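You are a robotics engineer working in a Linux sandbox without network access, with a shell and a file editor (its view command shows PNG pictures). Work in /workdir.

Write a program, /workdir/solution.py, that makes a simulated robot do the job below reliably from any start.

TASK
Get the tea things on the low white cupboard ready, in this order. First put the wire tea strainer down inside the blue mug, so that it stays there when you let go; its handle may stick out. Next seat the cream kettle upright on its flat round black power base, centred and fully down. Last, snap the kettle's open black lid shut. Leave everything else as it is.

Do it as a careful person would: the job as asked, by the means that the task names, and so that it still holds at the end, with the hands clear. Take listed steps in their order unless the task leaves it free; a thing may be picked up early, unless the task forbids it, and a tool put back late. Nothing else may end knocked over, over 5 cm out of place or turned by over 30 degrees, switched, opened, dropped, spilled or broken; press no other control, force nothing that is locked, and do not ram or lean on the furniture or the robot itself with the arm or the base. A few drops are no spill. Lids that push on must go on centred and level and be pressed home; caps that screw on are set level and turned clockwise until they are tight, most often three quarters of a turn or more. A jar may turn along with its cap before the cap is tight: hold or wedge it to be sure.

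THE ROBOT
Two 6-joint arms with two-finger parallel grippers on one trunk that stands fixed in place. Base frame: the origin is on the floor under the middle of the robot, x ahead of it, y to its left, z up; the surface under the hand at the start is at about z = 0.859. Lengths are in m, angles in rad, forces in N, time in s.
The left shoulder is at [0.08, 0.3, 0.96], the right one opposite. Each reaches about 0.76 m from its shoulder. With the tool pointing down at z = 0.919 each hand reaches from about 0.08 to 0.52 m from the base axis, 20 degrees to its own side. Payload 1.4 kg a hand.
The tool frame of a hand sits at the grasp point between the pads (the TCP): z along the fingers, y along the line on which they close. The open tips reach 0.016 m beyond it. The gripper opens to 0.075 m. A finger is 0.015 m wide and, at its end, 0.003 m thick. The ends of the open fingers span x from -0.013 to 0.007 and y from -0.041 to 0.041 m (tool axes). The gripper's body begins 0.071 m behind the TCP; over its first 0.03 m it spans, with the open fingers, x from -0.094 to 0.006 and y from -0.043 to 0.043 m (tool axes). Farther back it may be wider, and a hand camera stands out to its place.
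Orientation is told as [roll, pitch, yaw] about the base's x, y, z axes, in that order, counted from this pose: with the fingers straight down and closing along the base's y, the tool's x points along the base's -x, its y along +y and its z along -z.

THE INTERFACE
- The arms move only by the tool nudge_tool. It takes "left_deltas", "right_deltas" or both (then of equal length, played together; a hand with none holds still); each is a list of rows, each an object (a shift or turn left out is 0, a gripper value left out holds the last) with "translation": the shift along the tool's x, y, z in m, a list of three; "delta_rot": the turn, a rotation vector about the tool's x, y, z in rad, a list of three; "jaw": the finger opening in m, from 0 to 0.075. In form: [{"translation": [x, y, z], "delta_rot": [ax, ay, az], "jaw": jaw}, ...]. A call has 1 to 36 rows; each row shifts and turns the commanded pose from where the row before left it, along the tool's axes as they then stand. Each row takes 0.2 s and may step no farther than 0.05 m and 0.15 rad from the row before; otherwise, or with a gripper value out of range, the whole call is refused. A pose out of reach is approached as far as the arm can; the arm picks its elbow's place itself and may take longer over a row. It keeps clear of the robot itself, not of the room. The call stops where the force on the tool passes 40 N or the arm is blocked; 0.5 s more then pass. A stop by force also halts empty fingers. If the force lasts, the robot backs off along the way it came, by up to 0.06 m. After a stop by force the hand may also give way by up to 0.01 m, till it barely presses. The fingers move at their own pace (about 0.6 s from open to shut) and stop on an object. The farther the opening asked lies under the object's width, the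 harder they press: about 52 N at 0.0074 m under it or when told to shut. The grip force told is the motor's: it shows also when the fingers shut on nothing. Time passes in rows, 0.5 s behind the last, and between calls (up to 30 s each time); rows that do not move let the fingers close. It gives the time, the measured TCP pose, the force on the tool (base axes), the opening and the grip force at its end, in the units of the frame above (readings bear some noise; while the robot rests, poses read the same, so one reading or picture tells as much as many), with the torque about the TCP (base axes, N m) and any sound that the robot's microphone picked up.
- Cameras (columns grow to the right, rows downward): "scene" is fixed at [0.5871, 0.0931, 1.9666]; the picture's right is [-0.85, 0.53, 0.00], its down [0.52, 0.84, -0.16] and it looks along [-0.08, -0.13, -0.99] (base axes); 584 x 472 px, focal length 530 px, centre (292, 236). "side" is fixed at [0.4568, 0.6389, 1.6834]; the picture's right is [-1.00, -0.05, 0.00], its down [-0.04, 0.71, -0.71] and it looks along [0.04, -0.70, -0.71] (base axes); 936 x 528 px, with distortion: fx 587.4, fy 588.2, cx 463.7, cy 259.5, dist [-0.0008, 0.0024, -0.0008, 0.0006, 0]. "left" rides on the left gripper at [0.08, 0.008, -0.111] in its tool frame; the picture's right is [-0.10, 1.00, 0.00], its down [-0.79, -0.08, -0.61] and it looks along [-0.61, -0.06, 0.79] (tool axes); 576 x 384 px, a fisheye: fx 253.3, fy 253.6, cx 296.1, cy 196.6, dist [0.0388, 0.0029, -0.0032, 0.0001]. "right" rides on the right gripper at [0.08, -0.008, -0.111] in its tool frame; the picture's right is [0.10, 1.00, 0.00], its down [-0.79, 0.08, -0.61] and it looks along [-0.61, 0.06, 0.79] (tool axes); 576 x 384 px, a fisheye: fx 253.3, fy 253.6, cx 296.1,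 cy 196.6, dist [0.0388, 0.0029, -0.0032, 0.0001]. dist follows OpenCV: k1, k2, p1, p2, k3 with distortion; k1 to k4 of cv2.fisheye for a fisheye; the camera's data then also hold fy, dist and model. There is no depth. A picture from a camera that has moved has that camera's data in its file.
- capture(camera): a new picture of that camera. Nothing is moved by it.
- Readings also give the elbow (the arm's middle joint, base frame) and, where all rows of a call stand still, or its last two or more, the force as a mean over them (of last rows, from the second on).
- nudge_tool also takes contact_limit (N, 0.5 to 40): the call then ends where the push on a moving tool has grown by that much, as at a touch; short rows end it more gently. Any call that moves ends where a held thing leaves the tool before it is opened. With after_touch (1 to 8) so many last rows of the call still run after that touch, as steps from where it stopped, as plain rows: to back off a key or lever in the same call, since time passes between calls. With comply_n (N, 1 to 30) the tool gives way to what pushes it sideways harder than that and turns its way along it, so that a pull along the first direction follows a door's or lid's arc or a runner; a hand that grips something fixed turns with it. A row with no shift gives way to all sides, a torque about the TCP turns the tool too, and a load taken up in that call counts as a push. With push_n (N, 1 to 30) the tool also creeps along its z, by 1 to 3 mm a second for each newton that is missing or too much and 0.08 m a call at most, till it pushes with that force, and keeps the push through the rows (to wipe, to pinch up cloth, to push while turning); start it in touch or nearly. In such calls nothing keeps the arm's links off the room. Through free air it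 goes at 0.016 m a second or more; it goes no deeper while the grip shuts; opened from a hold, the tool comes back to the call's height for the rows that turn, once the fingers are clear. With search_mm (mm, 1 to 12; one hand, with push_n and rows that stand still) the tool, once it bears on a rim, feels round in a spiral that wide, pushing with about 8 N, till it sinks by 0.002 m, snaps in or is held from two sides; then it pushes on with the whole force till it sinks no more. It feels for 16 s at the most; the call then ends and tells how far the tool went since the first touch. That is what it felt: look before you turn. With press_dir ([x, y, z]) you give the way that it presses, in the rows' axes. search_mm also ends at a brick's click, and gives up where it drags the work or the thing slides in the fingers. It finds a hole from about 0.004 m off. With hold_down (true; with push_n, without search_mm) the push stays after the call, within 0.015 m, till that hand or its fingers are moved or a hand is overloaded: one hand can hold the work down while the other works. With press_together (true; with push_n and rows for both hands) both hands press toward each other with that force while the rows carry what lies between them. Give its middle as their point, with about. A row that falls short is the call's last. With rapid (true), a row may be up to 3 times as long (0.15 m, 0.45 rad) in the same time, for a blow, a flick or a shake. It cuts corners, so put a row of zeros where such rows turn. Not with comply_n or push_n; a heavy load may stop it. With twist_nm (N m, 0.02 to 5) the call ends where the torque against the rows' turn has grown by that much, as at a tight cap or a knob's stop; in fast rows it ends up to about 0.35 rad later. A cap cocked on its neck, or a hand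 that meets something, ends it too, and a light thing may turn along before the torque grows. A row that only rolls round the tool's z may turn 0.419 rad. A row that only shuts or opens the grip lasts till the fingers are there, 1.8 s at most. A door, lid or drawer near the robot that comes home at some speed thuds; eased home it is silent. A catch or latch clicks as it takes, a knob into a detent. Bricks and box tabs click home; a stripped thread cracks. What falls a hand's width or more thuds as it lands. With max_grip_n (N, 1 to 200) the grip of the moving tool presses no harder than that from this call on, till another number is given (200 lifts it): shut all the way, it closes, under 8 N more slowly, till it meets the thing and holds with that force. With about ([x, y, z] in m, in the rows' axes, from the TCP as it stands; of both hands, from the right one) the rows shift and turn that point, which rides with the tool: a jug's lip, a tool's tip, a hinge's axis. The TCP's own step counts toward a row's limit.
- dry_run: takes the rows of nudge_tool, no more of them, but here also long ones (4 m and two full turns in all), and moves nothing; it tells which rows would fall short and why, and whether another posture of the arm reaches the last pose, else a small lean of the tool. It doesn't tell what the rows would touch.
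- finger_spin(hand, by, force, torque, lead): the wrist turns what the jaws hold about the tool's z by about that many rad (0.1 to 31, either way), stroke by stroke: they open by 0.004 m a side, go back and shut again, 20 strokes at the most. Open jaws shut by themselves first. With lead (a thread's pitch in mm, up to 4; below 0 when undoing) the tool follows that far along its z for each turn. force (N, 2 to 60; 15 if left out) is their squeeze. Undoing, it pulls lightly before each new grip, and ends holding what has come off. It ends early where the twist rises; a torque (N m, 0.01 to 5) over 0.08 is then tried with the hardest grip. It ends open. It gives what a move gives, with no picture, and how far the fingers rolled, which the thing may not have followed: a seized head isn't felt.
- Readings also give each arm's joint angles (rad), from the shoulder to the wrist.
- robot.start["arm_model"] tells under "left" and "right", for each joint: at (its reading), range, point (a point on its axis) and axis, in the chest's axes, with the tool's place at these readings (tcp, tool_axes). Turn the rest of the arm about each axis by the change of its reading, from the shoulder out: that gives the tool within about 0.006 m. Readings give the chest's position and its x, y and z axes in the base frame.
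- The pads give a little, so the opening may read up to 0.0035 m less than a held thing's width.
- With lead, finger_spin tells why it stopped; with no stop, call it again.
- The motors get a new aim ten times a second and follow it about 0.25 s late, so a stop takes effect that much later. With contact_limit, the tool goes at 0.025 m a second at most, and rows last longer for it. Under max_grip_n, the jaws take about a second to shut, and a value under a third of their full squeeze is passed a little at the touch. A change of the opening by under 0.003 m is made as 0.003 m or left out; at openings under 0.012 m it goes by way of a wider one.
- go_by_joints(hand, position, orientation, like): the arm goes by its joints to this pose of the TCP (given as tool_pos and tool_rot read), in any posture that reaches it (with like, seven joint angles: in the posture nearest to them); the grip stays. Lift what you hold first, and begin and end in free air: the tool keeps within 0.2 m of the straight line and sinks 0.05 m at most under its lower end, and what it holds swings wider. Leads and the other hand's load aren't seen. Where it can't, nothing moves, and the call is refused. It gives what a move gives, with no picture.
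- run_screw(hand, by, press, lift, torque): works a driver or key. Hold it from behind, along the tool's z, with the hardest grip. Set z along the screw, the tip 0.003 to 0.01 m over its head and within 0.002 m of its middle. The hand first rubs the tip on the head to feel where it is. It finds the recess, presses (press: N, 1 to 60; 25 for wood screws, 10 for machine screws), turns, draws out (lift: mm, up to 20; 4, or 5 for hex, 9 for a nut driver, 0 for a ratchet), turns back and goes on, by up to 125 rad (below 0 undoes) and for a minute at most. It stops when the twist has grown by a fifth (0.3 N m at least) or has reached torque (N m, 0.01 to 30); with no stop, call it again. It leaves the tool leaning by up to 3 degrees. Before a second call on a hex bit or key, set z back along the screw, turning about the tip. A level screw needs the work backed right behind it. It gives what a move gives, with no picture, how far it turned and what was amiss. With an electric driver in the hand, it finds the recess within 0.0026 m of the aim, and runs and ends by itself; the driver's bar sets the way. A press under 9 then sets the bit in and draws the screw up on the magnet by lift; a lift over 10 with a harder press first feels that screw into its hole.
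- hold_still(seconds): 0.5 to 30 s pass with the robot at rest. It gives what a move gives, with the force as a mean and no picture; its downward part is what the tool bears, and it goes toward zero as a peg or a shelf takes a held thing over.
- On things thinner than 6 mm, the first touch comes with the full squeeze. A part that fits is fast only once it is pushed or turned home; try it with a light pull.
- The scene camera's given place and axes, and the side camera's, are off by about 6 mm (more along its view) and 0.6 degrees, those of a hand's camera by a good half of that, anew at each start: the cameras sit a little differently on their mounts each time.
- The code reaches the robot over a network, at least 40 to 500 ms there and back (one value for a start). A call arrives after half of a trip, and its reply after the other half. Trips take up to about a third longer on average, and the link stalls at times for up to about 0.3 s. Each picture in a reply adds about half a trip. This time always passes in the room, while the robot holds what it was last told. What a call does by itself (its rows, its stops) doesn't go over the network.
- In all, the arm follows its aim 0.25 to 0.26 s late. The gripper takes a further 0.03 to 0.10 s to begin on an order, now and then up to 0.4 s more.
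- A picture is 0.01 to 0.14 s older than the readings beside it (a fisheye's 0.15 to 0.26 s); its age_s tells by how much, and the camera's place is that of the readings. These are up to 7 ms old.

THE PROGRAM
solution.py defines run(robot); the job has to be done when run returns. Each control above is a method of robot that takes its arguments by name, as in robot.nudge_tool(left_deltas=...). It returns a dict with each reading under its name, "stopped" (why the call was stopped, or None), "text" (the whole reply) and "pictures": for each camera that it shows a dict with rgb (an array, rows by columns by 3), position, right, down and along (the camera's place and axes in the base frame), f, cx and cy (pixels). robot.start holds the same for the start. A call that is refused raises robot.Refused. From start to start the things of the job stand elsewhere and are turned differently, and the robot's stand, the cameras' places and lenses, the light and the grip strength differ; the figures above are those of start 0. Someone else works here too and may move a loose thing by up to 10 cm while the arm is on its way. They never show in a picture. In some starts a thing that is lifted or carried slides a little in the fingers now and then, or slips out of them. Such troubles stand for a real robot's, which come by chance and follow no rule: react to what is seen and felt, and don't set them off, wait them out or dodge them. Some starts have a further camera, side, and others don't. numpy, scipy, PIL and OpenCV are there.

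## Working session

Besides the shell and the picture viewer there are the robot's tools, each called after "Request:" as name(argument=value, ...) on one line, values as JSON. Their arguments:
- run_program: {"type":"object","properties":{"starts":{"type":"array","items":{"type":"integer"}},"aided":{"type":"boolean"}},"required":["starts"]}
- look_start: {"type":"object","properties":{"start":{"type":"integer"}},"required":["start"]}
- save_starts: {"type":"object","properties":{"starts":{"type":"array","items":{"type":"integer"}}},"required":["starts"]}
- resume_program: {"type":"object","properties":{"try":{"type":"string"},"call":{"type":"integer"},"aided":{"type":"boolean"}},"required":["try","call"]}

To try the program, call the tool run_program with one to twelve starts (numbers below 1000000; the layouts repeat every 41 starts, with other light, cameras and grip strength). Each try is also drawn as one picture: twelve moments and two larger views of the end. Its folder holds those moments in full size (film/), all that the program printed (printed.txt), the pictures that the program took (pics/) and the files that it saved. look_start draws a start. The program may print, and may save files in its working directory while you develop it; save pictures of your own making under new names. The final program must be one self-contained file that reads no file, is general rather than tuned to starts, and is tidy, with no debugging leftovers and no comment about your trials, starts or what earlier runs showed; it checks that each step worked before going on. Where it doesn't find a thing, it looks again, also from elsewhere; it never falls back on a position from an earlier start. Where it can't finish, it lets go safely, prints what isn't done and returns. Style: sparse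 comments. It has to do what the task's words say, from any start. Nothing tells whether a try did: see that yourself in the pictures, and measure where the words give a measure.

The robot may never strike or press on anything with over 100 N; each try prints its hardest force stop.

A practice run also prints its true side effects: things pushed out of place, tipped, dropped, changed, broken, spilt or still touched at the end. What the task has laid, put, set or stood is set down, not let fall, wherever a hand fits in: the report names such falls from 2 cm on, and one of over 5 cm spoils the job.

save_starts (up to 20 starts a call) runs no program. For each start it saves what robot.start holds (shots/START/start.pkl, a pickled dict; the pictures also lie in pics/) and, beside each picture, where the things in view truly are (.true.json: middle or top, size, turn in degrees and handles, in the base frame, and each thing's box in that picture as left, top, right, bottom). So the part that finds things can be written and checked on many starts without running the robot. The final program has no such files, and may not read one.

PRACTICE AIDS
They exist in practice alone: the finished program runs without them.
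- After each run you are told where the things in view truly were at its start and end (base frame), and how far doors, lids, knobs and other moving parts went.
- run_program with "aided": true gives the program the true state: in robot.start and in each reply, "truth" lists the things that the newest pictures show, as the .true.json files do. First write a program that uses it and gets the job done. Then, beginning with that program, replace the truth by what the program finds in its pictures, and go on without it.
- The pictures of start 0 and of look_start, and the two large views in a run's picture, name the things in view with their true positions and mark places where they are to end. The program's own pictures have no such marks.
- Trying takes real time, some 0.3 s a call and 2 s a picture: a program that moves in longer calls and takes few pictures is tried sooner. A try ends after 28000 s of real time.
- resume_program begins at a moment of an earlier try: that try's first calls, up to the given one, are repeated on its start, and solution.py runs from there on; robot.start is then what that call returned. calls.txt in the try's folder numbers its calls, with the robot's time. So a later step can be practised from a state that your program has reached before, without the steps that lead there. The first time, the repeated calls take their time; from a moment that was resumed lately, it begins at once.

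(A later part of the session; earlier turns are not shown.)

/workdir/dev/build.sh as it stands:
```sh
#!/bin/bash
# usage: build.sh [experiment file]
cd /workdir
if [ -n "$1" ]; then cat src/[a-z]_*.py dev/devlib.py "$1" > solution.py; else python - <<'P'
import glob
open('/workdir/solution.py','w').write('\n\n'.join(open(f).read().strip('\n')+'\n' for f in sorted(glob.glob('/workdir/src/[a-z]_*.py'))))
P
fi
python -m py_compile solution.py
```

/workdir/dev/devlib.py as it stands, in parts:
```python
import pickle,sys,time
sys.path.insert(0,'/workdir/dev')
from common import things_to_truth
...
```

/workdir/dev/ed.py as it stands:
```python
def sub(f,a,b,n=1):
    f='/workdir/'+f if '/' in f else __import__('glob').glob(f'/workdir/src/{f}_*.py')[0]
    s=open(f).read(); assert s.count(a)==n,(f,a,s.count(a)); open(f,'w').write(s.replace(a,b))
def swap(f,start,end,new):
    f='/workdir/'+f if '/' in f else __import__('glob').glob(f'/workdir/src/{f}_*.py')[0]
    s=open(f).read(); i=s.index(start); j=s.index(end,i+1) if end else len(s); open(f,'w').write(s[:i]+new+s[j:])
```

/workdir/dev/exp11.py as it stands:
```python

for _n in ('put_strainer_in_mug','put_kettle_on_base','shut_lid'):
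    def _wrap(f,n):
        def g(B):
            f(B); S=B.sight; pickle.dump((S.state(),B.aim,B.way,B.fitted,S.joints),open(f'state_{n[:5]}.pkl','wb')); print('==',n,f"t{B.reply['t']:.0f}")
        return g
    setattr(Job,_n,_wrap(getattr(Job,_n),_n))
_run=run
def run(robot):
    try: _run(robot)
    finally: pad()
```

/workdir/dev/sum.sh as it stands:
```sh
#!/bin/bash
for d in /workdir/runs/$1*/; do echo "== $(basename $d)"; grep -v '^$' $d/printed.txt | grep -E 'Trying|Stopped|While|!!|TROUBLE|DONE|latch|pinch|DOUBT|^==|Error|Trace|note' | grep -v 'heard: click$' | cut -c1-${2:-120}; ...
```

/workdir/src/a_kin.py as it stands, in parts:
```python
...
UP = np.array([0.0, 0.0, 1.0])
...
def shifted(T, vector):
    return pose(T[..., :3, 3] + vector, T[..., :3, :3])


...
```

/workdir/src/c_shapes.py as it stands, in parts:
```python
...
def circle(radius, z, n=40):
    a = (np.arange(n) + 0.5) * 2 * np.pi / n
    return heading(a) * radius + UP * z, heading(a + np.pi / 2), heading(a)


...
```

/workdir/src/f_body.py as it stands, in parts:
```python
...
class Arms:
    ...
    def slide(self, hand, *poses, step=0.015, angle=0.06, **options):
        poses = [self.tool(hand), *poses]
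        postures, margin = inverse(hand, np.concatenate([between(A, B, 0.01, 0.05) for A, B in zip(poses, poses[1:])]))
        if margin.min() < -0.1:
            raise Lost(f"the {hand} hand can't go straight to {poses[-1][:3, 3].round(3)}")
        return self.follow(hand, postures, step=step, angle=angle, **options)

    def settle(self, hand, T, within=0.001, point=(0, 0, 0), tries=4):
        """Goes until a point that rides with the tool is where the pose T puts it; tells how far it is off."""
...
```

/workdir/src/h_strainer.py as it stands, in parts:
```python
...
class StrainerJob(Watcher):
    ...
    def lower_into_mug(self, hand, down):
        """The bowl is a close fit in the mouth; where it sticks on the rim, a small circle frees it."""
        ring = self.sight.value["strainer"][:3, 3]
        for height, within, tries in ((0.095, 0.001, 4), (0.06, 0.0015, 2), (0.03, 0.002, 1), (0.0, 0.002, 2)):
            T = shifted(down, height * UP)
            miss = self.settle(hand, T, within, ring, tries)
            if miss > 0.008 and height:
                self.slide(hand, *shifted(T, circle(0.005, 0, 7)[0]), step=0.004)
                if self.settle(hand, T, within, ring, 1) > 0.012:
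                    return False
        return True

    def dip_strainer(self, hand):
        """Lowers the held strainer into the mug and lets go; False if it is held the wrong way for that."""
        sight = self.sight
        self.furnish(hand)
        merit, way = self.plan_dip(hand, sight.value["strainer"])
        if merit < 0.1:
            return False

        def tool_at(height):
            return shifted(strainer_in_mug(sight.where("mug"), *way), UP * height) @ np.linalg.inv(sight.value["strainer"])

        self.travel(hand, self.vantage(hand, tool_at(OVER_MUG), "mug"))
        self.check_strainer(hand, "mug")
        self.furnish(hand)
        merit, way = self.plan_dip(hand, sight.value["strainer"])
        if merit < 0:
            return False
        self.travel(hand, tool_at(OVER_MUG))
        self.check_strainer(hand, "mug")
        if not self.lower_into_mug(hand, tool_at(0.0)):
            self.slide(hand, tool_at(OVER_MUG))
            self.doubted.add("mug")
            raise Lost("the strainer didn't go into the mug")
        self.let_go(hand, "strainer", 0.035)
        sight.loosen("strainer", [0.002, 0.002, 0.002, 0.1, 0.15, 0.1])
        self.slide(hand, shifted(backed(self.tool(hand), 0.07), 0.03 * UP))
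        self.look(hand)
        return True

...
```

Request:
resume_program(try="043_start36", call=29, aided=true)

```text
start 36: the program crashed; ended at 254 s after 141 calls; force stops 0; side effects: mug was pushed out of place; tea strainer is still touched; picture: runs/045_start36/film.png
truly, at the start (base frame, m): tea strainer middle [0.436, -0.223, 0.884], turned -88.0 degrees; mug top [0.707, -0.101, 0.867], turned -19.0 degrees; kettle middle [0.517, 0.019, 0.958], turned -180.0 degrees; kettle base top [0.679, 0.135, 0.877], turned -58.0 degrees; kettle lid middle [0.495, 0.018, 1.116], turned to 82.0 degrees (shut 0.0, open 82.0); blender speed dial middle [0.477, -0.34, 0.945], turned to 0.0 degrees (shut 0.0, open 120.0); kettle switch middle [0.493, 0.115, 0.882], turned to 0.0 degrees (shut 0.0, open 14.0); right cupboard door middle [0.367, -0.294, 0.67], turned to 0.0 degrees (shut 0.0, open 108.0); left cupboard door middle [0.367, 0.154, 0.67], turned to 0.0 degrees (shut 0.0, open 108.0); blender middle [0.57, -0.34, 0.935], turned -90.0 degrees; blender drive middle [0.57, -0.34, 1.006], turned to 0.0 degrees (shut 0.0, open 180.0); kettle base middle [0.679, 0.135, 0.871], turned -58.0 degrees; blender jug middle [0.57, -0.365, 1.113], turned -90.0 degrees; blender lid middle [0.57, -0.34, 1.222], turned -90.0 degrees
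truly, at the end (base frame, m): tea strainer middle [0.618, -0.154, 1.031], turned 178.0 degrees; kettle middle [0.517, 0.019, 0.958], turned -180.0 degrees; kettle base top [0.679, 0.135, 0.877], turned -58.0 degrees; kettle lid middle [0.495, 0.018, 1.116], turned to 82.0 degrees (shut 0.0, open 82.0); mug middle [0.648, -0.143, 0.907], turned -67.0 degrees; blender plug middle [0.828, -0.2, 1.02], turned -90.0 degrees; blender jug middle [0.57, -0.365, 1.113], turned -90.0 degrees; blender cord middle [0.762, -0.24, 0.889]; blender middle [0.57, -0.34, 0.935], turned -90.0 degrees; blender lid middle [0.57, -0.34, 1.222], turned -90.0 degrees; blender speed dial middle [0.477, -0.34, 0.945], turned to 0.0 degrees (shut 0.0, open 120.0); kettle base plug middle [0.828, 0.06, 1.02], turned -90.0 degrees; kettle base cord middle [0.816, 0.085, 0.891]; kettle base middle [0.679, 0.135, 0.871], turned -58.0 degrees; kettle switch middle [0.493, 0.115, 0.882], turned to 0.0 degrees (shut 0.0, open 14.0)
truly, parts that move: kettle lid turns from 0 (shut) to 82 (open) degrees: 82 at the start, 82 to 82 on the way, 82 at the end; blender speed dial turns from 0 (shut) to 120 (open) degrees: 0 at the start, 0 to 0 on the way, 0 at the end; kettle switch turns from 0 (shut) to 14 (open) degrees: 0 at the start, 0 to 0 on the way, 0 at the end; right cupboard door turns from 0 (shut) to 108 (open) degrees: 0 at the start, 0 to 0 on the way, 0 at the end; left cupboard door turns from 0 (shut) to 108 (open) degrees: 0 at the start, 0 to 0 on the way, 0 at the end; blender drive turns from 0 (shut) to 180 (open) degrees: 0 at the start, 0 to 0 on the way, 0 at the end
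1 t79 r run st98/6 j17.1 in[ 81   0 -46]
mug est-true [-14.809   9.818]
[0, 0] 1.5 3.0 5.7 4.5 True mug moved [2. 1. 0.] 0
2 t95 r run st98/6 j17.1 in[ 80   0 -46]
   slid [-0. -1.  0.  4. -0. -4.]
[0, 0.004] 0.5 9.5 10.7 9.9 2.8 5.7 True mug moved [1. 1. 1.] 0
3 t118 r run st94/6 j17.1 in[ 80   1 -48]
   slid [ -0.  -0.   2.   7. -16.  -0.]
[0, -0.004] 1.4 3.4 10.3 8.9 5.8 True mug moved [  2. -10.   0.] 0
4 t141 r run st93/6 j17.1 in[ 80   0 -48]
   slid [ 0.  0.  0. -1. -2.  4.]
[0.004, 0] 5.2 0.7 2.5 2.6 True mug moved [ 1. -1.  1.] 0
5 t158 r run st97/6 j17.1 in[ 80   0 -48]
   slid [-0. -0. -0.  3.  3. -2.]
[-0.004, 0] 2.3 1.9 3.3 4.3 True mug moved [-6. -3.  0.] 0
6 t175 r run st92/6 j17.1 in[ 78   1 -50]
   slid [ -0.  -0.   4.   5. -38.  -3.]
[0, 0.008] 1.9 0.9 3.3 5.0 True mug moved [-1.  1.  0.] 0
7 t192 r run st96/6 j17.1 in[ 76   0 -52]
   slid [ -0.   0.   2.  -1. -26.   3.]
[0, -0.008] 1.0 13.0 11.4 38.9 25.4 False mug moved [-1. -9.  5.] 13
8 t219 r run st61/9 j17.1 in[ 72   6 -44]
   slid [  -9.   -6.   -4.   26. -292.  126.]
[0.008, 0] 1.0 16.9 15.4 False mug moved [-2. -2.  2.] 3
9 t235 r run st54/9 j17.1 in[ 72   7 -44]
   slid [ 0. -0. -0.  9.  3.  6.]
[-0.008, 0] 1.5 18.0 18.6 False mug moved [-1. -1.  2.] 3
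10 t252 r run st56/10 j17.1 in[ 67   0 -50]
   slid [   2.    6.    8.  -73. -376.  -77.]
Traceback (most recent call last):
  File "solution.py", line 2049, in run
    B.slide(hand,tool_at(0.12)); print(d,end=' ')
    ~~~~~~~^^^^^^^^^^^^^^^^^^^^
  File "solution.py", line 1078, in slide
    raise Lost(f"the {hand} hand can't go straight to {poses[-1][:3, 3].round(3)}")
<run_path>.Lost: the right hand can't go straight to [ 0.624 -0.152  1.111]
```

View /workdir/runs/045_start36/film.png

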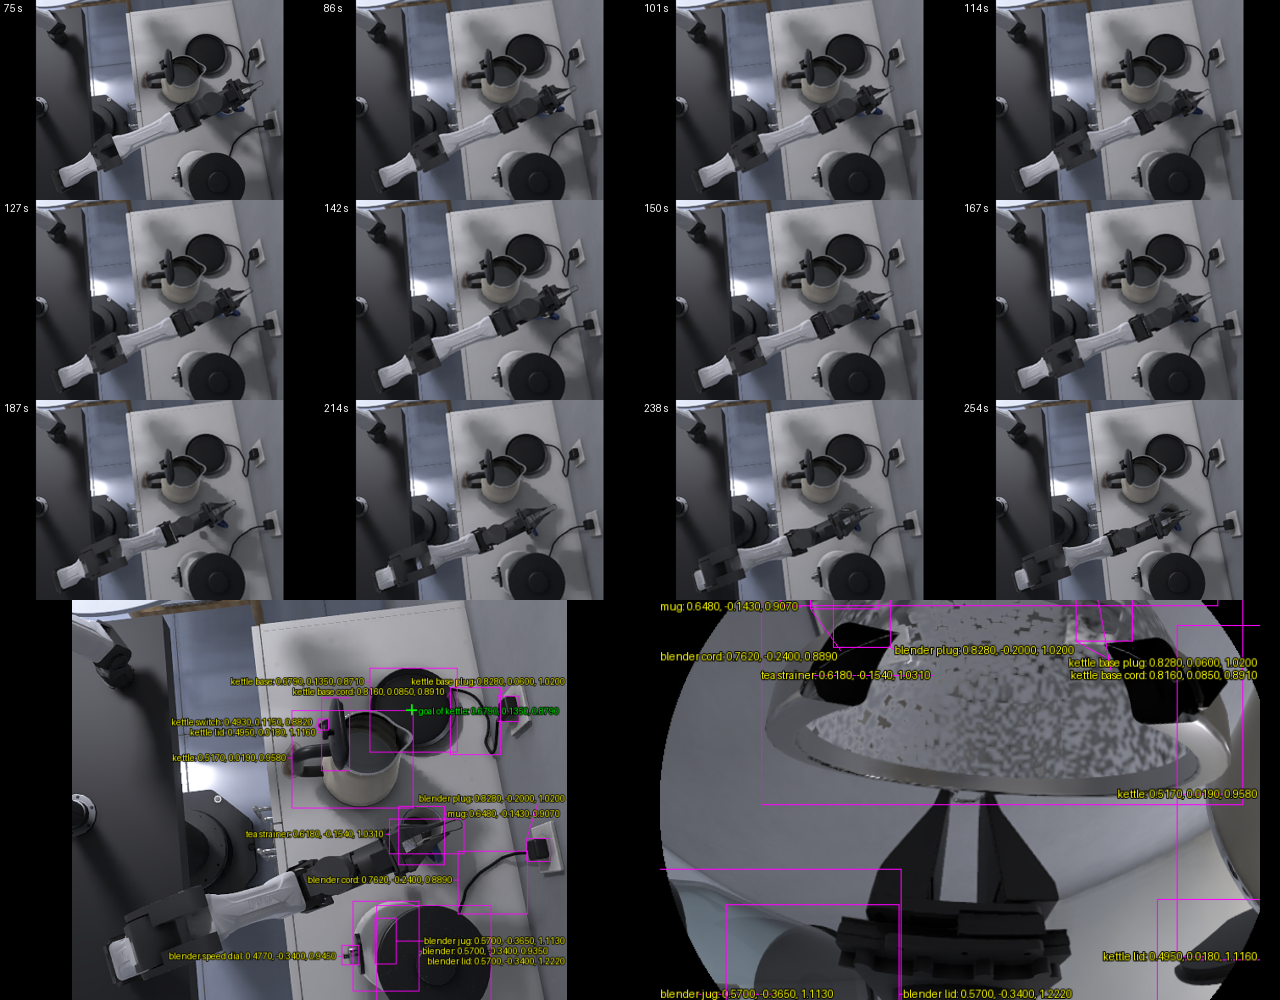

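```bash
cd /workdir; cat > /tmp/e1.py <<'E'
import sys; sys.path.insert(0,'/workdir/dev')
from ed import *
swap('h','        for height, within, tries in ((0.095, 0.001, 4)','    def dip_strainer','''        self.settle(hand, shifted(down, 0.095 * UP), 0.001, ring)
        for height in (0.07, 0.055, 0.04, 0.02):
            T = shifted(down, height * UP)
            miss = self.settle(hand, T, 0.002, ring, 1 + (height > 0.06))
            if 0.008 < miss < 0.022:
                self.slide(hand, *shifted(T, circle(0.005, 0, 7)[0]), step=0.004)
                miss = self.settle(hand, T, 0.002, ring, 1)
            if miss > 0.012:
                return False
        self.settle(hand, down, 0.002, ring, 2)
        return True

''')
E
python /tmp/e1.py; dev/build.sh dev/exp11.py
```

```text
(no output)
```

Request:
run_program(starts=[35,36,76,77,18,59,118,117])

```text
start 35: the program ran to its end; ended at 493 s after 349 calls; force stops 0; side effects: none; picture: runs/046_start35/film.png
truly, at the start (base frame, m): tea strainer middle [0.44, -0.13, 0.884], turned -90.0 degrees; mug top [0.576, -0.096, 0.867], turned 171.0 degrees; kettle middle [0.519, 0.07, 0.958], turned -180.0 degrees; kettle base top [0.686, 0.321, 0.877], turned 180.0 degrees; kettle lid middle [0.497, 0.069, 1.116], turned to 81.9 degrees (shut 0.0, open 82.0); kettle switch middle [0.495, 0.167, 0.882], turned to -0.0 degrees (shut 0.0, open 14.0); blender speed dial middle [0.477, -0.29, 0.945], turned to 0.0 degrees (shut 0.0, open 120.0); right cupboard door middle [0.367, -0.244, 0.67], turned to 0.0 degrees (shut 0.0, open 108.0); left cupboard door middle [0.367, 0.204, 0.67], turned to 0.0 degrees (shut 0.0, open 108.0); blender middle [0.57, -0.29, 0.935], turned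 -90.0 degrees; kettle base middle [0.686, 0.321, 0.871], turned 180.0 degrees; blender jug middle [0.57, -0.315, 1.113], turned -90.0 degrees; mug middle [0.558, -0.093, 0.907], turned 171.0 degrees; kettle base cord middle [0.75, 0.136, 0.89]; blender lid middle [0.57, -0.29, 1.222], turned -90.0 degrees
truly, at the end (base frame, m): tea strainer middle [0.602, -0.086, 0.949], turned -159.0 degrees; mug top [0.576, -0.096, 0.867], turned 171.0 degrees; kettle middle [0.659, 0.318, 0.974], turned -178.0 degrees; kettle base top [0.686, 0.321, 0.877], turned 180.0 degrees; kettle lid middle [0.687, 0.318, 1.075], turned to -0.0 degrees (shut 0.0, open 82.0); blender speed dial middle [0.477, -0.29, 0.945], turned to 0.0 degrees (shut 0.0, open 120.0); blender jug middle [0.57, -0.315, 1.113], turned -90.0 degrees; blender lid middle [0.57, -0.29, 1.222], turned -90.0 degrees; blender middle [0.57, -0.29, 0.935], turned -90.0 degrees; kettle switch middle [0.631, 0.414, 0.898], turned to 0.0 degrees (shut 0.0, open 14.0)
truly, parts that move: kettle lid turns from 0 (shut) to 82 (open) degrees: 81.9 at the start, -0 to 81.9 on the way, -0 at the end; kettle switch turns from 0 (shut) to 14 (open) degrees: -0 at the start, -0 to -0 on the way, 0 at the end; blender speed dial turns from 0 (shut) to 120 (open) degrees: 0 at the start, 0 to 0 on the way, 0 at the end; right cupboard door turns from 0 (shut) to 108 (open) degrees: 0 at the start, 0 to 0 on the way, 0 at the end; left cupboard door turns from 0 (shut) to 108 (open) degrees: 0 at the start, 0 to 0 on the way, 0 at the end
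                                                                                                                                                                                                                                                                                                                                                                                                                                                                                                                                                                                                                                                                                                                                                                                                                                                                                                                                                                                                                                                                                                                                                                                                                                                                                                                                                                                                                                                                                                                                                                                                                                                                                                                                                                                                                                                                                                                                                                                                                                                                                                                                                                                                                                                                                                                                                                                                                                                                                                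                                                                                                  .

start 36: the program ran to its end; ended at 197 s after 136 calls; force stops 0; side effects: none; picture: runs/046_start36/film.png
truly, at the start (base frame, m): tea strainer middle [0.436, -0.223, 0.884], turned -88.0 degrees; mug top [0.707, -0.101, 0.867], turned -19.0 degrees; kettle middle [0.517, 0.019, 0.958], turned -180.0 degrees; kettle base top [0.679, 0.135, 0.877], turned -58.0 degrees; kettle lid middle [0.495, 0.018, 1.116], turned to 82.0 degrees (shut 0.0, open 82.0); blender speed dial middle [0.477, -0.34, 0.945], turned to 0.0 degrees (shut 0.0, open 120.0); kettle switch middle [0.493, 0.115, 0.882], turned to 0.0 degrees (shut 0.0, open 14.0); right cupboard door middle [0.367, -0.294, 0.67], turned to 0.0 degrees (shut 0.0, open 108.0); left cupboard door middle [0.367, 0.154, 0.67], turned to 0.0 degrees (shut 0.0, open 108.0); blender middle [0.57, -0.34, 0.935], turned -90.0 degrees; blender drive middle [0.57, -0.34, 1.006], turned to 0.0 degrees (shut 0.0, open 180.0); kettle base middle [0.679, 0.135, 0.871], turned -58.0 degrees; blender jug middle [0.57, -0.365, 1.113], turned -90.0 degrees; blender lid middle [0.57, -0.34, 1.222], turned -90.0 degrees
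truly, at the end (base frame, m): tea strainer middle [0.723, -0.095, 0.952], turned -155.0 degrees; mug top [0.708, -0.102, 0.867], turned -18.0 degrees; kettle middle [0.647, 0.143, 0.974], turned 166.0 degrees; kettle base top [0.679, 0.135, 0.877], turned -58.0 degrees; kettle lid middle [0.674, 0.135, 1.075], turned to -0.0 degrees (shut 0.0, open 82.0); blender speed dial middle [0.477, -0.34, 0.945], turned to 0.0 degrees (shut 0.0, open 120.0); blender jug middle [0.57, -0.365, 1.113], turned -90.0 degrees; blender lid middle [0.57, -0.34, 1.222], turned -90.0 degrees; blender drive middle [0.57, -0.34, 1.006], turned to 0.0 degrees (shut 0.0, open 180.0); blender middle [0.57, -0.34, 0.935], turned -90.0 degrees; kettle switch middle [0.647, 0.242, 0.898], turned to 0.0 degrees (shut 0.0, open 14.0)
truly, parts that move: kettle lid turns from 0 (shut) to 82 (open) degrees: 82 at the start, -0 to 82 on the way, -0 at the end; blender speed dial turns from 0 (shut) to 120 (open) degrees: 0 at the start, 0 to 0 on the way, 0 at the end; kettle switch turns from 0 (shut) to 14 (open) degrees: 0 at the start, 0 to 0 on the way, 0 at the end; right cupboard door turns from 0 (shut) to 108 (open) degrees: 0 at the start, 0 to 0 on the way, 0 at the end; left cupboard door turns from 0 (shut) to 108 (open) degrees: 0 at the start, 0 to 0 on the way, 0 at the end; blender drive turns from 0 (shut) to 180 (open) degrees: 0 at the start, 0 to 0 on the way, 0 at the end
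                                                                                                                                                                                                                                                                                                                                                                                                                                                                                                                                                                                                                                                                                                                                                                                                                                                                                                                                                                                                                                                                                                                                                                                                                                                                                                                                                                                                                                                                                                                                                                                                                                                                                                                                                                                                                                                                                                                                                                                                                                                                                                                                                                                                                                                                                                                                                                                                                                                                                                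                                                                                                  .

start 76: the program ran to its end; ended at 265 s after 252 calls; force stops 0; side effects: none; picture: runs/046_start76/film.png
truly, at the start (base frame, m): tea strainer middle [0.44, -0.13, 0.884], turned -90.0 degrees; mug top [0.576, -0.096, 0.867], turned 171.0 degrees; kettle middle [0.519, 0.07, 0.958], turned -180.0 degrees; kettle base top [0.686, 0.321, 0.877], turned 180.0 degrees; kettle lid middle [0.497, 0.069, 1.116], turned to 81.9 degrees (shut 0.0, open 82.0); kettle switch middle [0.495, 0.167, 0.882], turned to -0.0 degrees (shut 0.0, open 14.0); blender speed dial middle [0.477, -0.29, 0.945], turned to 0.0 degrees (shut 0.0, open 120.0); right cupboard door middle [0.367, -0.244, 0.67], turned to 0.0 degrees (shut 0.0, open 108.0); left cupboard door middle [0.367, 0.204, 0.67], turned to 0.0 degrees (shut 0.0, open 108.0); blender middle [0.57, -0.29, 0.935], turned -90.0 degrees; blender drive middle [0.57, -0.29, 1.006], turned to 0.0 degrees (shut 0.0, open 180.0); kettle base middle [0.686, 0.321, 0.871], turned 180.0 degrees; mug middle [0.558, -0.093, 0.907], turned 171.0 degrees; blender jug middle [0.57, -0.315, 1.113], turned -90.0 degrees; kettle base cord middle [0.75, 0.136, 0.89]; blender lid middle [0.57, -0.29, 1.222], turned -90.0 degrees
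truly, at the end (base frame, m): tea strainer middle [0.585, -0.095, 0.948], turned -168.0 degrees; mug top [0.566, -0.099, 0.867], turned 171.0 degrees; kettle middle [0.657, 0.325, 0.974], turned -179.0 degrees; kettle base top [0.686, 0.321, 0.877], turned 180.0 degrees; kettle lid middle [0.685, 0.325, 1.075], turned to -0.0 degrees (shut 0.0, open 82.0); blender speed dial middle [0.477, -0.29, 0.945], turned to 0.0 degrees (shut 0.0, open 120.0); blender jug middle [0.57, -0.315, 1.113], turned -90.0 degrees; blender lid middle [0.57, -0.29, 1.222], turned -90.0 degrees; blender drive middle [0.57, -0.29, 1.006], turned to 0.0 degrees (shut 0.0, open 180.0); blender middle [0.57, -0.29, 0.935], turned -90.0 degrees; kettle switch middle [0.631, 0.421, 0.898], turned to 0.0 degrees (shut 0.0, open 14.0)
truly, parts that move: kettle lid turns from 0 (shut) to 82 (open) degrees: 81.9 at the start, -0 to 82 on the way, -0 at the end; kettle switch turns from 0 (shut) to 14 (open) degrees: -0 at the start, -0 to -0 on the way, 0 at the end; blender speed dial turns from 0 (shut) to 120 (open) degrees: 0 at the start, 0 to 0 on the way, 0 at the end; right cupboard door turns from 0 (shut) to 108 (open) degrees: 0 at the start, 0 to 0 on the way, 0 at the end; left cupboard door turns from 0 (shut) to 108 (open) degrees: 0 at the start, 0 to 0 on the way, 0 at the end; blender drive turns from 0 (shut) to 180 (open) degrees: 0 at the start, 0 to 0 on the way, 0 at the end
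                                                                                                                                                                                                                                                                                                                                                                                                                                                                                                                                                                                                                                                                                                                                                                                                                                                                                                                                                                                                                                                                                                                                                                                                                                                                                                                                                                                                                                                                                                                                                                                                                                                                                                                                                                                                                                                                                                                                                                                                                                                                                                                                                                                                                                                                                                                                                                                                                                                                                                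                                                                                                  .

start 77: the program ran to its end; ended at 201 s after 164 calls; force stops 0; side effects: none; picture: runs/046_start77/film.png
truly, at the start (base frame, m): tea strainer middle [0.436, -0.223, 0.884], turned -88.0 degrees; mug top [0.707, -0.101, 0.867], turned -19.0 degrees; kettle middle [0.517, 0.019, 0.958], turned -180.0 degrees; kettle base top [0.679, 0.135, 0.877], turned -58.0 degrees; kettle lid middle [0.495, 0.018, 1.116], turned to 82.0 degrees (shut 0.0, open 82.0); blender speed dial middle [0.477, -0.34, 0.945], turned to 0.0 degrees (shut 0.0, open 120.0); kettle switch middle [0.493, 0.115, 0.882], turned to 0.0 degrees (shut 0.0, open 14.0); right cupboard door middle [0.367, -0.294, 0.67], turned to 0.0 degrees (shut 0.0, open 108.0); left cupboard door middle [0.367, 0.154, 0.67], turned to 0.0 degrees (shut 0.0, open 108.0); blender middle [0.57, -0.34, 0.935], turned -90.0 degrees; blender drive middle [0.57, -0.34, 1.006], turned to 0.0 degrees (shut 0.0, open 180.0); kettle base middle [0.679, 0.135, 0.871], turned -58.0 degrees; blender jug middle [0.57, -0.365, 1.113], turned -90.0 degrees; blender lid middle [0.57, -0.34, 1.222], turned -90.0 degrees
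truly, at the end (base frame, m): tea strainer middle [0.72, -0.094, 0.953], turned -160.0 degrees; mug top [0.707, -0.1, 0.867], turned -20.0 degrees; kettle middle [0.65, 0.144, 0.974], turned 165.0 degrees; kettle base top [0.679, 0.135, 0.877], turned -58.0 degrees; kettle lid middle [0.677, 0.136, 1.075], turned to -0.0 degrees (shut 0.0, open 82.0); blender speed dial middle [0.477, -0.34, 0.945], turned to 0.0 degrees (shut 0.0, open 120.0); blender jug middle [0.57, -0.365, 1.113], turned -90.0 degrees; blender lid middle [0.57, -0.34, 1.222], turned -90.0 degrees; blender drive middle [0.57, -0.34, 1.006], turned to 0.0 degrees (shut 0.0, open 180.0); blender middle [0.57, -0.34, 0.935], turned -90.0 degrees; kettle switch middle [0.651, 0.243, 0.898], turned to 0.0 degrees (shut 0.0, open 14.0)
truly, parts that move: kettle lid turns from 0 (shut) to 82 (open) degrees: 82 at the start, -0 to 82 on the way, -0 at the end; blender speed dial turns from 0 (shut) to 120 (open) degrees: 0 at the start, 0 to 0 on the way, 0 at the end; kettle switch turns from 0 (shut) to 14 (open) degrees: 0 at the start, 0 to 0 on the way, 0 at the end; right cupboard door turns from 0 (shut) to 108 (open) degrees: 0 at the start, 0 to 0 on the way, 0 at the end; left cupboard door turns from 0 (shut) to 108 (open) degrees: 0 at the start, 0 to 0 on the way, 0 at the end; blender drive turns from 0 (shut) to 180 (open) degrees: 0 at the start, 0 to 0 on the way, 0 at the end
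                                                                                                                                                                                                                                                                                                                                                                                                                                                                                                                                                                                                                                                                                                                                                                                                                                                                                                                                                                                                                                                                                                                                                                                                                                                                                                                                                                                                                                                                                                                                                                                                                                                                                                                                                                                                                                                                                                                                                                                                                                                                                                                                                                                                                                                                                                                                                                                                                                                                                                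                                                                                                  .

start 18: the program ran to its end; ended at 284 s after 173 calls; force stops 0; side effects: none; picture: runs/046_start18/film.png
truly, at the start (base frame, m): tea strainer middle [0.44, -0.18, 0.884], turned -90.0 degrees; mug top [0.579, -0.184, 0.867], turned 48.0 degrees; kettle middle [0.527, 0.043, 0.958], turned 11.0 degrees; kettle base top [0.672, 0.129, 0.877], turned -83.0 degrees; kettle lid middle [0.548, 0.048, 1.116], turned to 81.9 degrees (shut 0.0, open 82.0); blender speed dial middle [0.477, -0.34, 0.945], turned to 0.0 degrees (shut 0.0, open 120.0); right cupboard door middle [0.367, -0.294, 0.67], turned to 0.0 degrees (shut 0.0, open 108.0); left cupboard door middle [0.367, 0.154, 0.67], turned to 0.0 degrees (shut 0.0, open 108.0); blender middle [0.57, -0.34, 0.935], turned -90.0 degrees; mug middle [0.591, -0.171, 0.907], turned 48.0 degrees; kettle base middle [0.672, 0.129, 0.871], turned -83.0 degrees; blender jug middle [0.57, -0.365, 1.113], turned -90.0 degrees; kettle switch middle [0.569, -0.047, 0.882], turned to -0.0 degrees (shut 0.0, open 14.0); blender lid middle [0.57, -0.34, 1.222], turned -90.0 degrees
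truly, at the end (base frame, m): tea strainer middle [0.596, -0.182, 0.951], turned -177.0 degrees; mug top [0.579, -0.184, 0.867], turned 48.0 degrees; kettle middle [0.641, 0.138, 0.974], turned 164.0 degrees; kettle base top [0.672, 0.129, 0.877], turned -83.0 degrees; kettle lid middle [0.668, 0.13, 1.075], turned to -0.0 degrees (shut 0.0, open 82.0); blender speed dial middle [0.477, -0.34, 0.945], turned to 0.0 degrees (shut 0.0, open 120.0); blender jug middle [0.57, -0.365, 1.113], turned -90.0 degrees; blender lid middle [0.57, -0.34, 1.222], turned -90.0 degrees; blender middle [0.57, -0.34, 0.935], turned -90.0 degrees; mug middle [0.591, -0.171, 0.907], turned 48.0 degrees; kettle switch middle [0.645, 0.238, 0.898], turned to 0.0 degrees (shut 0.0, open 14.0)
truly, parts that move: kettle lid turns from 0 (shut) to 82 (open) degrees: 81.9 at the start, -0 to 82 on the way, -0 at the end; blender speed dial turns from 0 (shut) to 120 (open) degrees: 0 at the start, 0 to 0 on the way, 0 at the end; right cupboard door turns from 0 (shut) to 108 (open) degrees: 0 at the start, 0 to 0 on the way, 0 at the end; left cupboard door turns from 0 (shut) to 108 (open) degrees: 0 at the start, 0 to 0 on the way, 0 at the end; kettle switch turns from 0 (shut) to 14 (open) degrees: -0 at the start, -0 to -0 on the way, 0 at the end
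                                                                                                                                                                                                                                                                                                                                                                                                                                                                                                                                                                                                                                                                                                                                                                                                                                                                                                                                                                                                                                                                                                                                                                                                                                                                                                                                                                                                                                                                                                                                                                                                                                                                                                                                                                                                                                                                                                                                                                                                                                                                                                                                                                                                                                                                                                                                                                                                                                                                                                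                                                                                                  .

start 59: the program ran to its end; ended at 276 s after 203 calls; force stops 0; side effects: none; picture: runs/046_start59/film.png
truly, at the start (base frame, m): tea strainer middle [0.44, -0.18, 0.884], turned -90.0 degrees; mug top [0.579, -0.184, 0.867], turned 48.0 degrees; kettle middle [0.527, 0.043, 0.958], turned 11.0 degrees; kettle base top [0.672, 0.129, 0.877], turned -83.0 degrees; kettle lid middle [0.548, 0.048, 1.116], turned to 81.9 degrees (shut 0.0, open 82.0); blender speed dial middle [0.477, -0.34, 0.945], turned to 0.0 degrees (shut 0.0, open 120.0); right cupboard door middle [0.367, -0.294, 0.67], turned to 0.0 degrees (shut 0.0, open 108.0); left cupboard door middle [0.367, 0.154, 0.67], turned to 0.0 degrees (shut 0.0, open 108.0); blender middle [0.57, -0.34, 0.935], turned -90.0 degrees; blender drive middle [0.57, -0.34, 1.006], turned to 0.0 degrees (shut 0.0, open 180.0); mug middle [0.591, -0.171, 0.907], turned 48.0 degrees; kettle base middle [0.672, 0.129, 0.871], turned -83.0 degrees; blender jug middle [0.57, -0.365, 1.113], turned -90.0 degrees; kettle switch middle [0.569, -0.047, 0.882], turned to -0.0 degrees (shut 0.0, open 14.0); blender lid middle [0.57, -0.34, 1.222], turned -90.0 degrees
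truly, at the end (base frame, m): tea strainer middle [0.595, -0.179, 0.951], turned -162.0 degrees; mug top [0.579, -0.184, 0.867], turned 48.0 degrees; kettle middle [0.64, 0.139, 0.974], turned 164.0 degrees; kettle base top [0.672, 0.129, 0.877], turned -83.0 degrees; kettle lid middle [0.666, 0.13, 1.075], turned to -0.0 degrees (shut 0.0, open 82.0); blender speed dial middle [0.477, -0.34, 0.945], turned to 0.0 degrees (shut 0.0, open 120.0); blender jug middle [0.57, -0.365, 1.113], turned -90.0 degrees; blender lid middle [0.57, -0.34, 1.222], turned -90.0 degrees; blender drive middle [0.57, -0.34, 1.006], turned to 0.0 degrees (shut 0.0, open 180.0); blender middle [0.57, -0.34, 0.935], turned -90.0 degrees; mug middle [0.591, -0.171, 0.907], turned 48.0 degrees; kettle switch middle [0.643, 0.238, 0.898], turned to 0.0 degrees (shut 0.0, open 14.0)
truly, parts that move: kettle lid turns from 0 (shut) to 82 (open) degrees: 81.9 at the start, -0 to 82 on the way, -0 at the end; blender speed dial turns from 0 (shut) to 120 (open) degrees: 0 at the start, 0 to 0 on the way, 0 at the end; right cupboard door turns from 0 (shut) to 108 (open) degrees: 0 at the start, 0 to 0 on the way, 0 at the end; left cupboard door turns from 0 (shut) to 108 (open) degrees: 0 at the start, 0 to 0 on the way, 0 at the end; blender drive turns from 0 (shut) to 180 (open) degrees: 0 at the start, 0 to 0 on the way, 0 at the end; kettle switch turns from 0 (shut) to 14 (open) degrees: -0 at the start, -0 to -0 on the way, 0 at the end
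                                                                                                                                                                                                                                                                                                                                                                                                                                                                                                                                                                                                                                                                                                                                                                                                                                                                                                                                                                                                                                                                                                                                                                                                                                                                                                                                                                                                                                                                                                                                                                                                                                                                                                                                                                                                                                                                                                                                                                                                                                                                                                                                                                                                                                                                                                                                                                                                                                                                                                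                                                                                                  .

start 118: the program ran to its end; ended at 220 s after 141 calls; force stops 0; side effects: none; picture: runs/046_start118/film.png
truly, at the start (base frame, m): tea strainer middle [0.436, -0.223, 0.884], turned -88.0 degrees; kettle middle [0.517, 0.019, 0.958], turned -180.0 degrees; kettle base top [0.679, 0.135, 0.877], turned -58.0 degrees; kettle lid middle [0.495, 0.018, 1.116], turned to 82.0 degrees (shut 0.0, open 82.0); blender speed dial middle [0.477, -0.34, 0.945], turned to 0.0 degrees (shut 0.0, open 120.0); kettle switch middle [0.493, 0.115, 0.882], turned to 0.0 degrees (shut 0.0, open 14.0); right cupboard door middle [0.367, -0.294, 0.67], turned to 0.0 degrees (shut 0.0, open 108.0); left cupboard door middle [0.367, 0.154, 0.67], turned to 0.0 degrees (shut 0.0, open 108.0); blender middle [0.57, -0.34, 0.935], turned -90.0 degrees; kettle base middle [0.679, 0.135, 0.871], turned -58.0 degrees; blender jug middle [0.57, -0.365, 1.113], turned -90.0 degrees; blender lid middle [0.57, -0.34, 1.222], turned -90.0 degrees
truly, at the end (base frame, m): tea strainer middle [0.725, -0.093, 0.954], turned -157.0 degrees; mug top [0.706, -0.101, 0.867], turned -18.0 degrees; kettle middle [0.647, 0.143, 0.974], turned 166.0 degrees; kettle base top [0.679, 0.135, 0.877], turned -58.0 degrees; kettle lid middle [0.674, 0.135, 1.075], turned to -0.0 degrees (shut 0.0, open 82.0); blender speed dial middle [0.477, -0.34, 0.945], turned to 0.0 degrees (shut 0.0, open 120.0); blender jug middle [0.57, -0.365, 1.113], turned -90.0 degrees; blender lid middle [0.57, -0.34, 1.222], turned -90.0 degrees; blender middle [0.57, -0.34, 0.935], turned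 -90.0 degrees; kettle switch middle [0.647, 0.242, 0.898], turned to 0.0 degrees (shut 0.0, open 14.0)
truly, parts that move: kettle lid turns from 0 (shut) to 82 (open) degrees: 82 at the start, 0 to 82 on the way, -0 at the end; blender speed dial turns from 0 (shut) to 120 (open) degrees: 0 at the start, 0 to 0 on the way, 0 at the end; kettle switch turns from 0 (shut) to 14 (open) degrees: 0 at the start, 0 to 0 on the way, 0 at the end; right cupboard door turns from 0 (shut) to 108 (open) degrees: 0 at the start, 0 to 0 on the way, 0 at the end; left cupboard door turns from 0 (shut) to 108 (open) degrees: 0 at the start, 0 to 0 on the way, 0 at the end
                                                                                                                                                                                                                                                                                                                                                                                                                                                                                                                                                                                                                                                                                                                                                                                                                                                                                                                                                                                                                                                                                                                                                                                                                                                                                                                                                                                                                                                                                                                                                                                                                                                                                                                                                                                                 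                                                                                                                                                                                                                                                                                                                                                                                                                                                                                                                                                                                                                                                                                                                                                                                                 .

start 117: the program ran to its end; ended at 207 s after 146 calls; force stops 0; side effects: none; picture: runs/046_start117/film.png
truly, at the start (base frame, m): tea strainer middle [0.44, -0.13, 0.884], turned -90.0 degrees; mug top [0.576, -0.096, 0.867], turned 171.0 degrees; kettle middle [0.519, 0.07, 0.958], turned -180.0 degrees; kettle base top [0.686, 0.321, 0.877], turned 180.0 degrees; kettle lid middle [0.497, 0.069, 1.116], turned to 81.9 degrees (shut 0.0, open 82.0); blender speed dial middle [0.477, -0.29, 0.945], turned to 0.0 degrees (shut 0.0, open 120.0); right cupboard door middle [0.367, -0.244, 0.67], turned to 0.0 degrees (shut 0.0, open 108.0); left cupboard door middle [0.367, 0.204, 0.67], turned to 0.0 degrees (shut 0.0, open 108.0); blender middle [0.57, -0.29, 0.935], turned -90.0 degrees; blender drive middle [0.57, -0.29, 1.006], turned to 0.0 degrees (shut 0.0, open 180.0); kettle base middle [0.686, 0.321, 0.871], turned 180.0 degrees; mug middle [0.558, -0.093, 0.907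], turned 171.0 degrees; blender jug middle [0.57, -0.315, 1.113], turned -90.0 degrees; kettle base cord middle [0.75, 0.136, 0.89]; blender lid middle [0.57, -0.29, 1.222], turned -90.0 degrees
truly, at the end (base frame, m): tea strainer middle [0.602, -0.084, 0.952], turned -159.0 degrees; mug top [0.586, -0.089, 0.867], turned 168.0 degrees; kettle middle [0.653, 0.319, 0.974], turned -178.0 degrees; kettle base top [0.686, 0.321, 0.877], turned 180.0 degrees; kettle lid middle [0.681, 0.32, 1.075], turned to -0.0 degrees (shut 0.0, open 82.0); blender speed dial middle [0.477, -0.29, 0.945], turned to 0.0 degrees (shut 0.0, open 120.0); blender jug middle [0.57, -0.315, 1.113], turned -90.0 degrees; blender lid middle [0.57, -0.29, 1.222], turned -90.0 degrees; blender drive middle [0.57, -0.29, 1.006], turned to 0.0 degrees (shut 0.0, open 180.0); blender middle [0.57, -0.29, 0.935], turned -90.0 degrees
truly, parts that move: kettle lid turns from 0 (shut) to 82 (open) degrees: 81.9 at the start, 0 to 82 on the way, -0 at the end; blender speed dial turns from 0 (shut) to 120 (open) degrees: 0 at the start, 0 to 0 on the way, 0 at the end; right cupboard door turns from 0 (shut) to 108 (open) degrees: 0 at the start, 0 to 0 on the way, 0 at the end; left cupboard door turns from 0 (shut) to 108 (open) degrees: 0 at the start, 0 to 0 on the way, 0 at the end; blender drive turns from 0 (shut) to 180 (open) degrees: 0 at the start, 0 to 0 on the way, 0 at the end; kettle switch turns from 0 (shut) to 14 (open) degrees: -0 at the start, -0 to -0 on the way, 0 at the end
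                                                                                                                                                                                                                                                                                                                                                                                                                                                                                                                                                                                                                                                                                                                                                                                                                                                                                                                                                                                                                                                                                                                                                                                                                                                                                                                                                                                                                                                                                                                                                                                                                                                                                                                                                                                                                                                                                                                                                                                                                                                                                                                                                                                                                                                                                                                                                                                                                                                                                                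                                                                                                  .
```

```bash
cd /workdir; dev/build.sh; cp -r src keep/src_046; dev/sum.sh 046; grep -v '^$' runs/046_start35/printed.txt | grep -E 'set_kettle|lower_on|Trying|!!' | cut -c1-110 | head -70
```

```text
== 046_start117
   pinch right [0.08 1.75 0.   3.14]
== put_strainer_in_mug t78
== put_kettle_on_base t170
   latch at 14 reach 0.083
== shut_lid t202
== 046_start118
   pinch right [0.08 1.6  0.   3.14]
5 t26 r pick_strainer ba95/3 DOUBT strainer
Trying again: the strainer doesn't lie as it seemed to.
6 t26 s find  DOUBT strainer
7 t26 s find  DOUBT strainer
8 t38 s find  DOUBT strainer
   pinch right [0.08 1.9  0.17 3.14]
== put_strainer_in_mug t108
== put_kettle_on_base t184
44 t203 l press_lid  DOUBT kettle seat 1.7 -0.6 0.9
   latch at 8 reach 0.083
45 t214 l press_lid  DOUBT blender kettle seat 1.7 -0.6 0.9
== shut_lid t214
46 t219 s check_result ba81/5 DOUBT blender kettle seat 2.2 -0.6 0.9
47 t219 s find ba84/5 DOUBT blender kettle seat 2.3 -0.6 0.9
== 046_start18
   pinch right [0.08 1.75 0.   3.14]
5 t26 r pick_strainer ba94/5 DOUBT strainer blender
Trying again: the strainer doesn't lie as it seemed to.
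6 t26 s find  DOUBT strainer blender
7 t26 s find  DOUBT strainer
8 t39 s find  DOUBT strainer
   pinch right [0.08 1.45 0.   3.14]
== put_strainer_in_mug t103
Trying again: the left hand can't go straight to [0.361 0.09  0.973].
== put_kettle_on_base t239
54 t260 l press_lid  DOUBT blender seat 1.8 0.5 0.8
   latch at 11 reach 0.083
55 t277 l press_lid ke50/3 DOUBT blender seat 3.1 0.4 0.9
== shut_lid t277
56 t284 s check_result ba81/5 DOUBT blender seat 2.6 0.4 1.0
== 046_start35
   pinch right [0.08 1.75 0.   3.14]
Trying again: the right hand can't go straight to [ 0.54  -0.124  1.064].
Trying again: no free way for the right hand.
10 t75 s strainer_is_in  DOUBT strainer
11 t75 s find  DOUBT strainer
   pinch right [0.08 2.35 0.   3.14]
14 t104 r pick_strainer  DOUBT blender
15 t112 r pick_strainer st85/5 DOUBT blender j17.2 in[ 43   0 -63]
  !! stopped in row 3 (right hand): the held thing left the tool; the commanded pose is now the measured one
Trying again: the right hand was stopped: stopped in row 3 (right hand): the held thing left the tool; the commanded pos
16 t124 s strainer_is_in  DOUBT strainer blender
17 t124 s find  DOUBT strainer blender
   pinch right [0.07 1.6  0.34 3.14]
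  !! stopped in row 8 (right hand): the held thing left the tool; the commanded pose is now the measured one
Trying again: the right hand was stopped: stopped in row 8 (right hand): the held thing left the tool; the commanded pos
22 t169 s strainer_is_in  DOUBT strainer
23 t169 s find  DOUBT strainer
   pinch right [0.08 2.05 0.   3.14]
  !! stopped in row 5 (right hand): the held thing left the tool; the commanded pose is now the measured one
  !! stopped (right hand): the held thing left the tool; the commanded pose is now the measured one
Trying again: the strainer isn't in the fingers.
27 t210 s strainer_is_in  DOUBT strainer
28 t210 s find  DOUBT strainer
   pinch right [0.08 2.05 0.   3.14]
== put_strainer_in_mug t272
== put_kettle_on_base t457
   latch at 14 reach 0.083
== shut_lid t489
== 046_start36
   pinch right [0.08 1.6  0.   3.14]
10 t75 r dip_strainer ba94/3 DOUBT strainer
11 t82 s strainer_is_in  DOUBT strainer
== put_strainer_in_mug t82
== put_kettle_on_base t156
   latch at 11 reach 0.083
== shut_lid t192
== 046_start59
   pinch right [0.08 1.75 0.   3.14]
== put_strainer_in_mug t77
== put_kettle_on_base t237
   latch at 14 reach 0.083
== shut_lid t271
== 046_start76
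   pinch right [0.07 1.75 0.   3.14]
== put_strainer_in_mug t65
== put_kettle_on_base t236
   latch at 8 reach 0.083
== shut_lid t261
== 046_start77
   pinch right [0.08 1.6  0.   3.14]
== put_strainer_in_mug t69
== put_kettle_on_base t164
   latch at 11 reach 0.083
== shut_lid t196
Trying again: the right hand can't go straight to [ 0.54  -0.124  1.064].
Trying again: no free way for the right hand.
  !! stopped in row 3 (right hand): the held thing left the tool; the commanded pose is now the measured one
Trying again: the right hand was stopped: stopped in row 3 (right hand): the held thing left the tool; the com
  !! stopped in row 8 (right hand): the held thing left the tool; the commanded pose is now the measured one
Trying again: the right hand was stopped: stopped in row 8 (right hand): the held thing left the tool; the com
  !! stopped in row 5 (right hand): the held thing left the tool; the commanded pose is now the measured one
  !! stopped (right hand): the held thing left the tool; the commanded pose is now the measured one
Trying again: the strainer isn't in the fingers.
62 t335 l lower_on_base ke97/5 ba93/1 j19.2 in[ 75  -2 126] z32 W10.5 seat 3.2 15.9 0.6
63 t335 s lower_on_base ke77/5 ba75/1 j19.2 in[ 75  -2 126] z32 W10.5 seat 1.9 15.1 0.3
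64 t339 l lower_on_base ke98/5 ba93/1 j19.2 in[ 75  -3 126] z17 W6.8 seat 1.5 0.7 0.3
65 t339 s lower_on_base ke76/5 ba75/1 j19.2 in[ 75  -3 126] z17 W6.8 seat 2.4 0.4 0.3
66 t349 l set_kettle_dow ba47/1 seat 8.9 -9.5 1.2
67 t349 s set_kettle_dow ba61/3 seat 5.1 -9.5 1.1
74 t375 l lower_on_base ke97/5 ba92/1 j19.1 in[ 77  -4 126] z34 W10.5 seat 2.7 17.1 0.3
75 t375 s lower_on_base ke75/5 j19.1 in[ 77  -4 125] z33 W10.5 seat 4.0 16.2 0.7
76 t378 l lower_on_base ke96/5 ba92/1 j19.1 in[ 76  -4 125] z32 W11.0 seat 2.4 15.3 0.4
77 t378 s lower_on_base ke79/5 ba88/1 j19.1 in[ 76  -4 125] z32 W11.0 seat 3.2 14.6 0.3
78 t382 l lower_on_base ke96/5 ba93/1 j19.1 in[ 76  -4 125] z31 W10.9 seat 2.2 14.4 0.6
79 t382 s lower_on_base ke75/5 ba88/1 j19.1 in[ 77  -4 124] z30 W10.9 seat 1.9 13.4 0.3
80 t386 l lower_on_base ke96/5 ba92/1 j19.1 in[ 76  -4 125] z17 W7.1 seat 1.0 -0.3 0.1
81 t386 s lower_on_base ke76/5 ba100/1 j19.1 in[ 76  -4 125] z17 W7.1 seat 1.6 -0.3 0.2
82 t395 l set_kettle_dow ba53/1 seat 7.4 -8.2 0.5
83 t395 s set_kettle_dow ba84/3 seat 4.3 -8.5 0.6
95 t431 l lower_on_base ke94/5 ba100/2 j18.9 in[ 72   0 126] z39 W10.4 seat 8.1 20.9 1.8
96 t431 s lower_on_base ke74/4 ba100/1 j18.9 in[ 73   0 125] z37 W10.4 seat 6.9 19.7 1.1
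97 t434 l lower_on_base ke94/5 ba93/1 j18.9 in[ 73   0 126] z26 W10.0 seat 1.1 8.0 0.3
98 t434 s lower_on_base ke76/5 ba100/1 j18.9 in[ 73   0 125] z25 W10.0 seat 0.5 6.9 0.5
99 t439 l lower_on_base ke95/5 ba65/1 j18.9 in[ 73   0 126] z16 W6.5 seat 3.2 -1.6 0.6
100 t439 s lower_on_base ke79/5 j18.9 in[ 73   0 125] z16 W6.5 seat 3.9 -1.8 0.8
101 t443 l lower_on_base ke94/5 ba100/1 j18.9 in[ 73   0 125] z32 W9.8 seat 6.1 14.9 0.8
102 t443 s lower_on_base ke72/5 ba100/1 j18.9 in[ 73   0 125] z31 W9.8 seat 4.3 13.7 0.3
103 t448 l lower_on_base ke96/5 ba93/1 j18.9 in[ 73   0 126] z20 W6.4 seat 1.4 2.1 0.4
104 t448 s lower_on_base ke76/5 j18.9 in[ 73   0 125] z19 W6.4 seat 0.2 1.3 0.3
105 t457 l set_kettle_dow ba62/2 seat 5.9 -7.6 0.9
106 t457 s set_kettle_dow ba68/3 seat 3.1 -8.2 0.8
  !! heard: click
```

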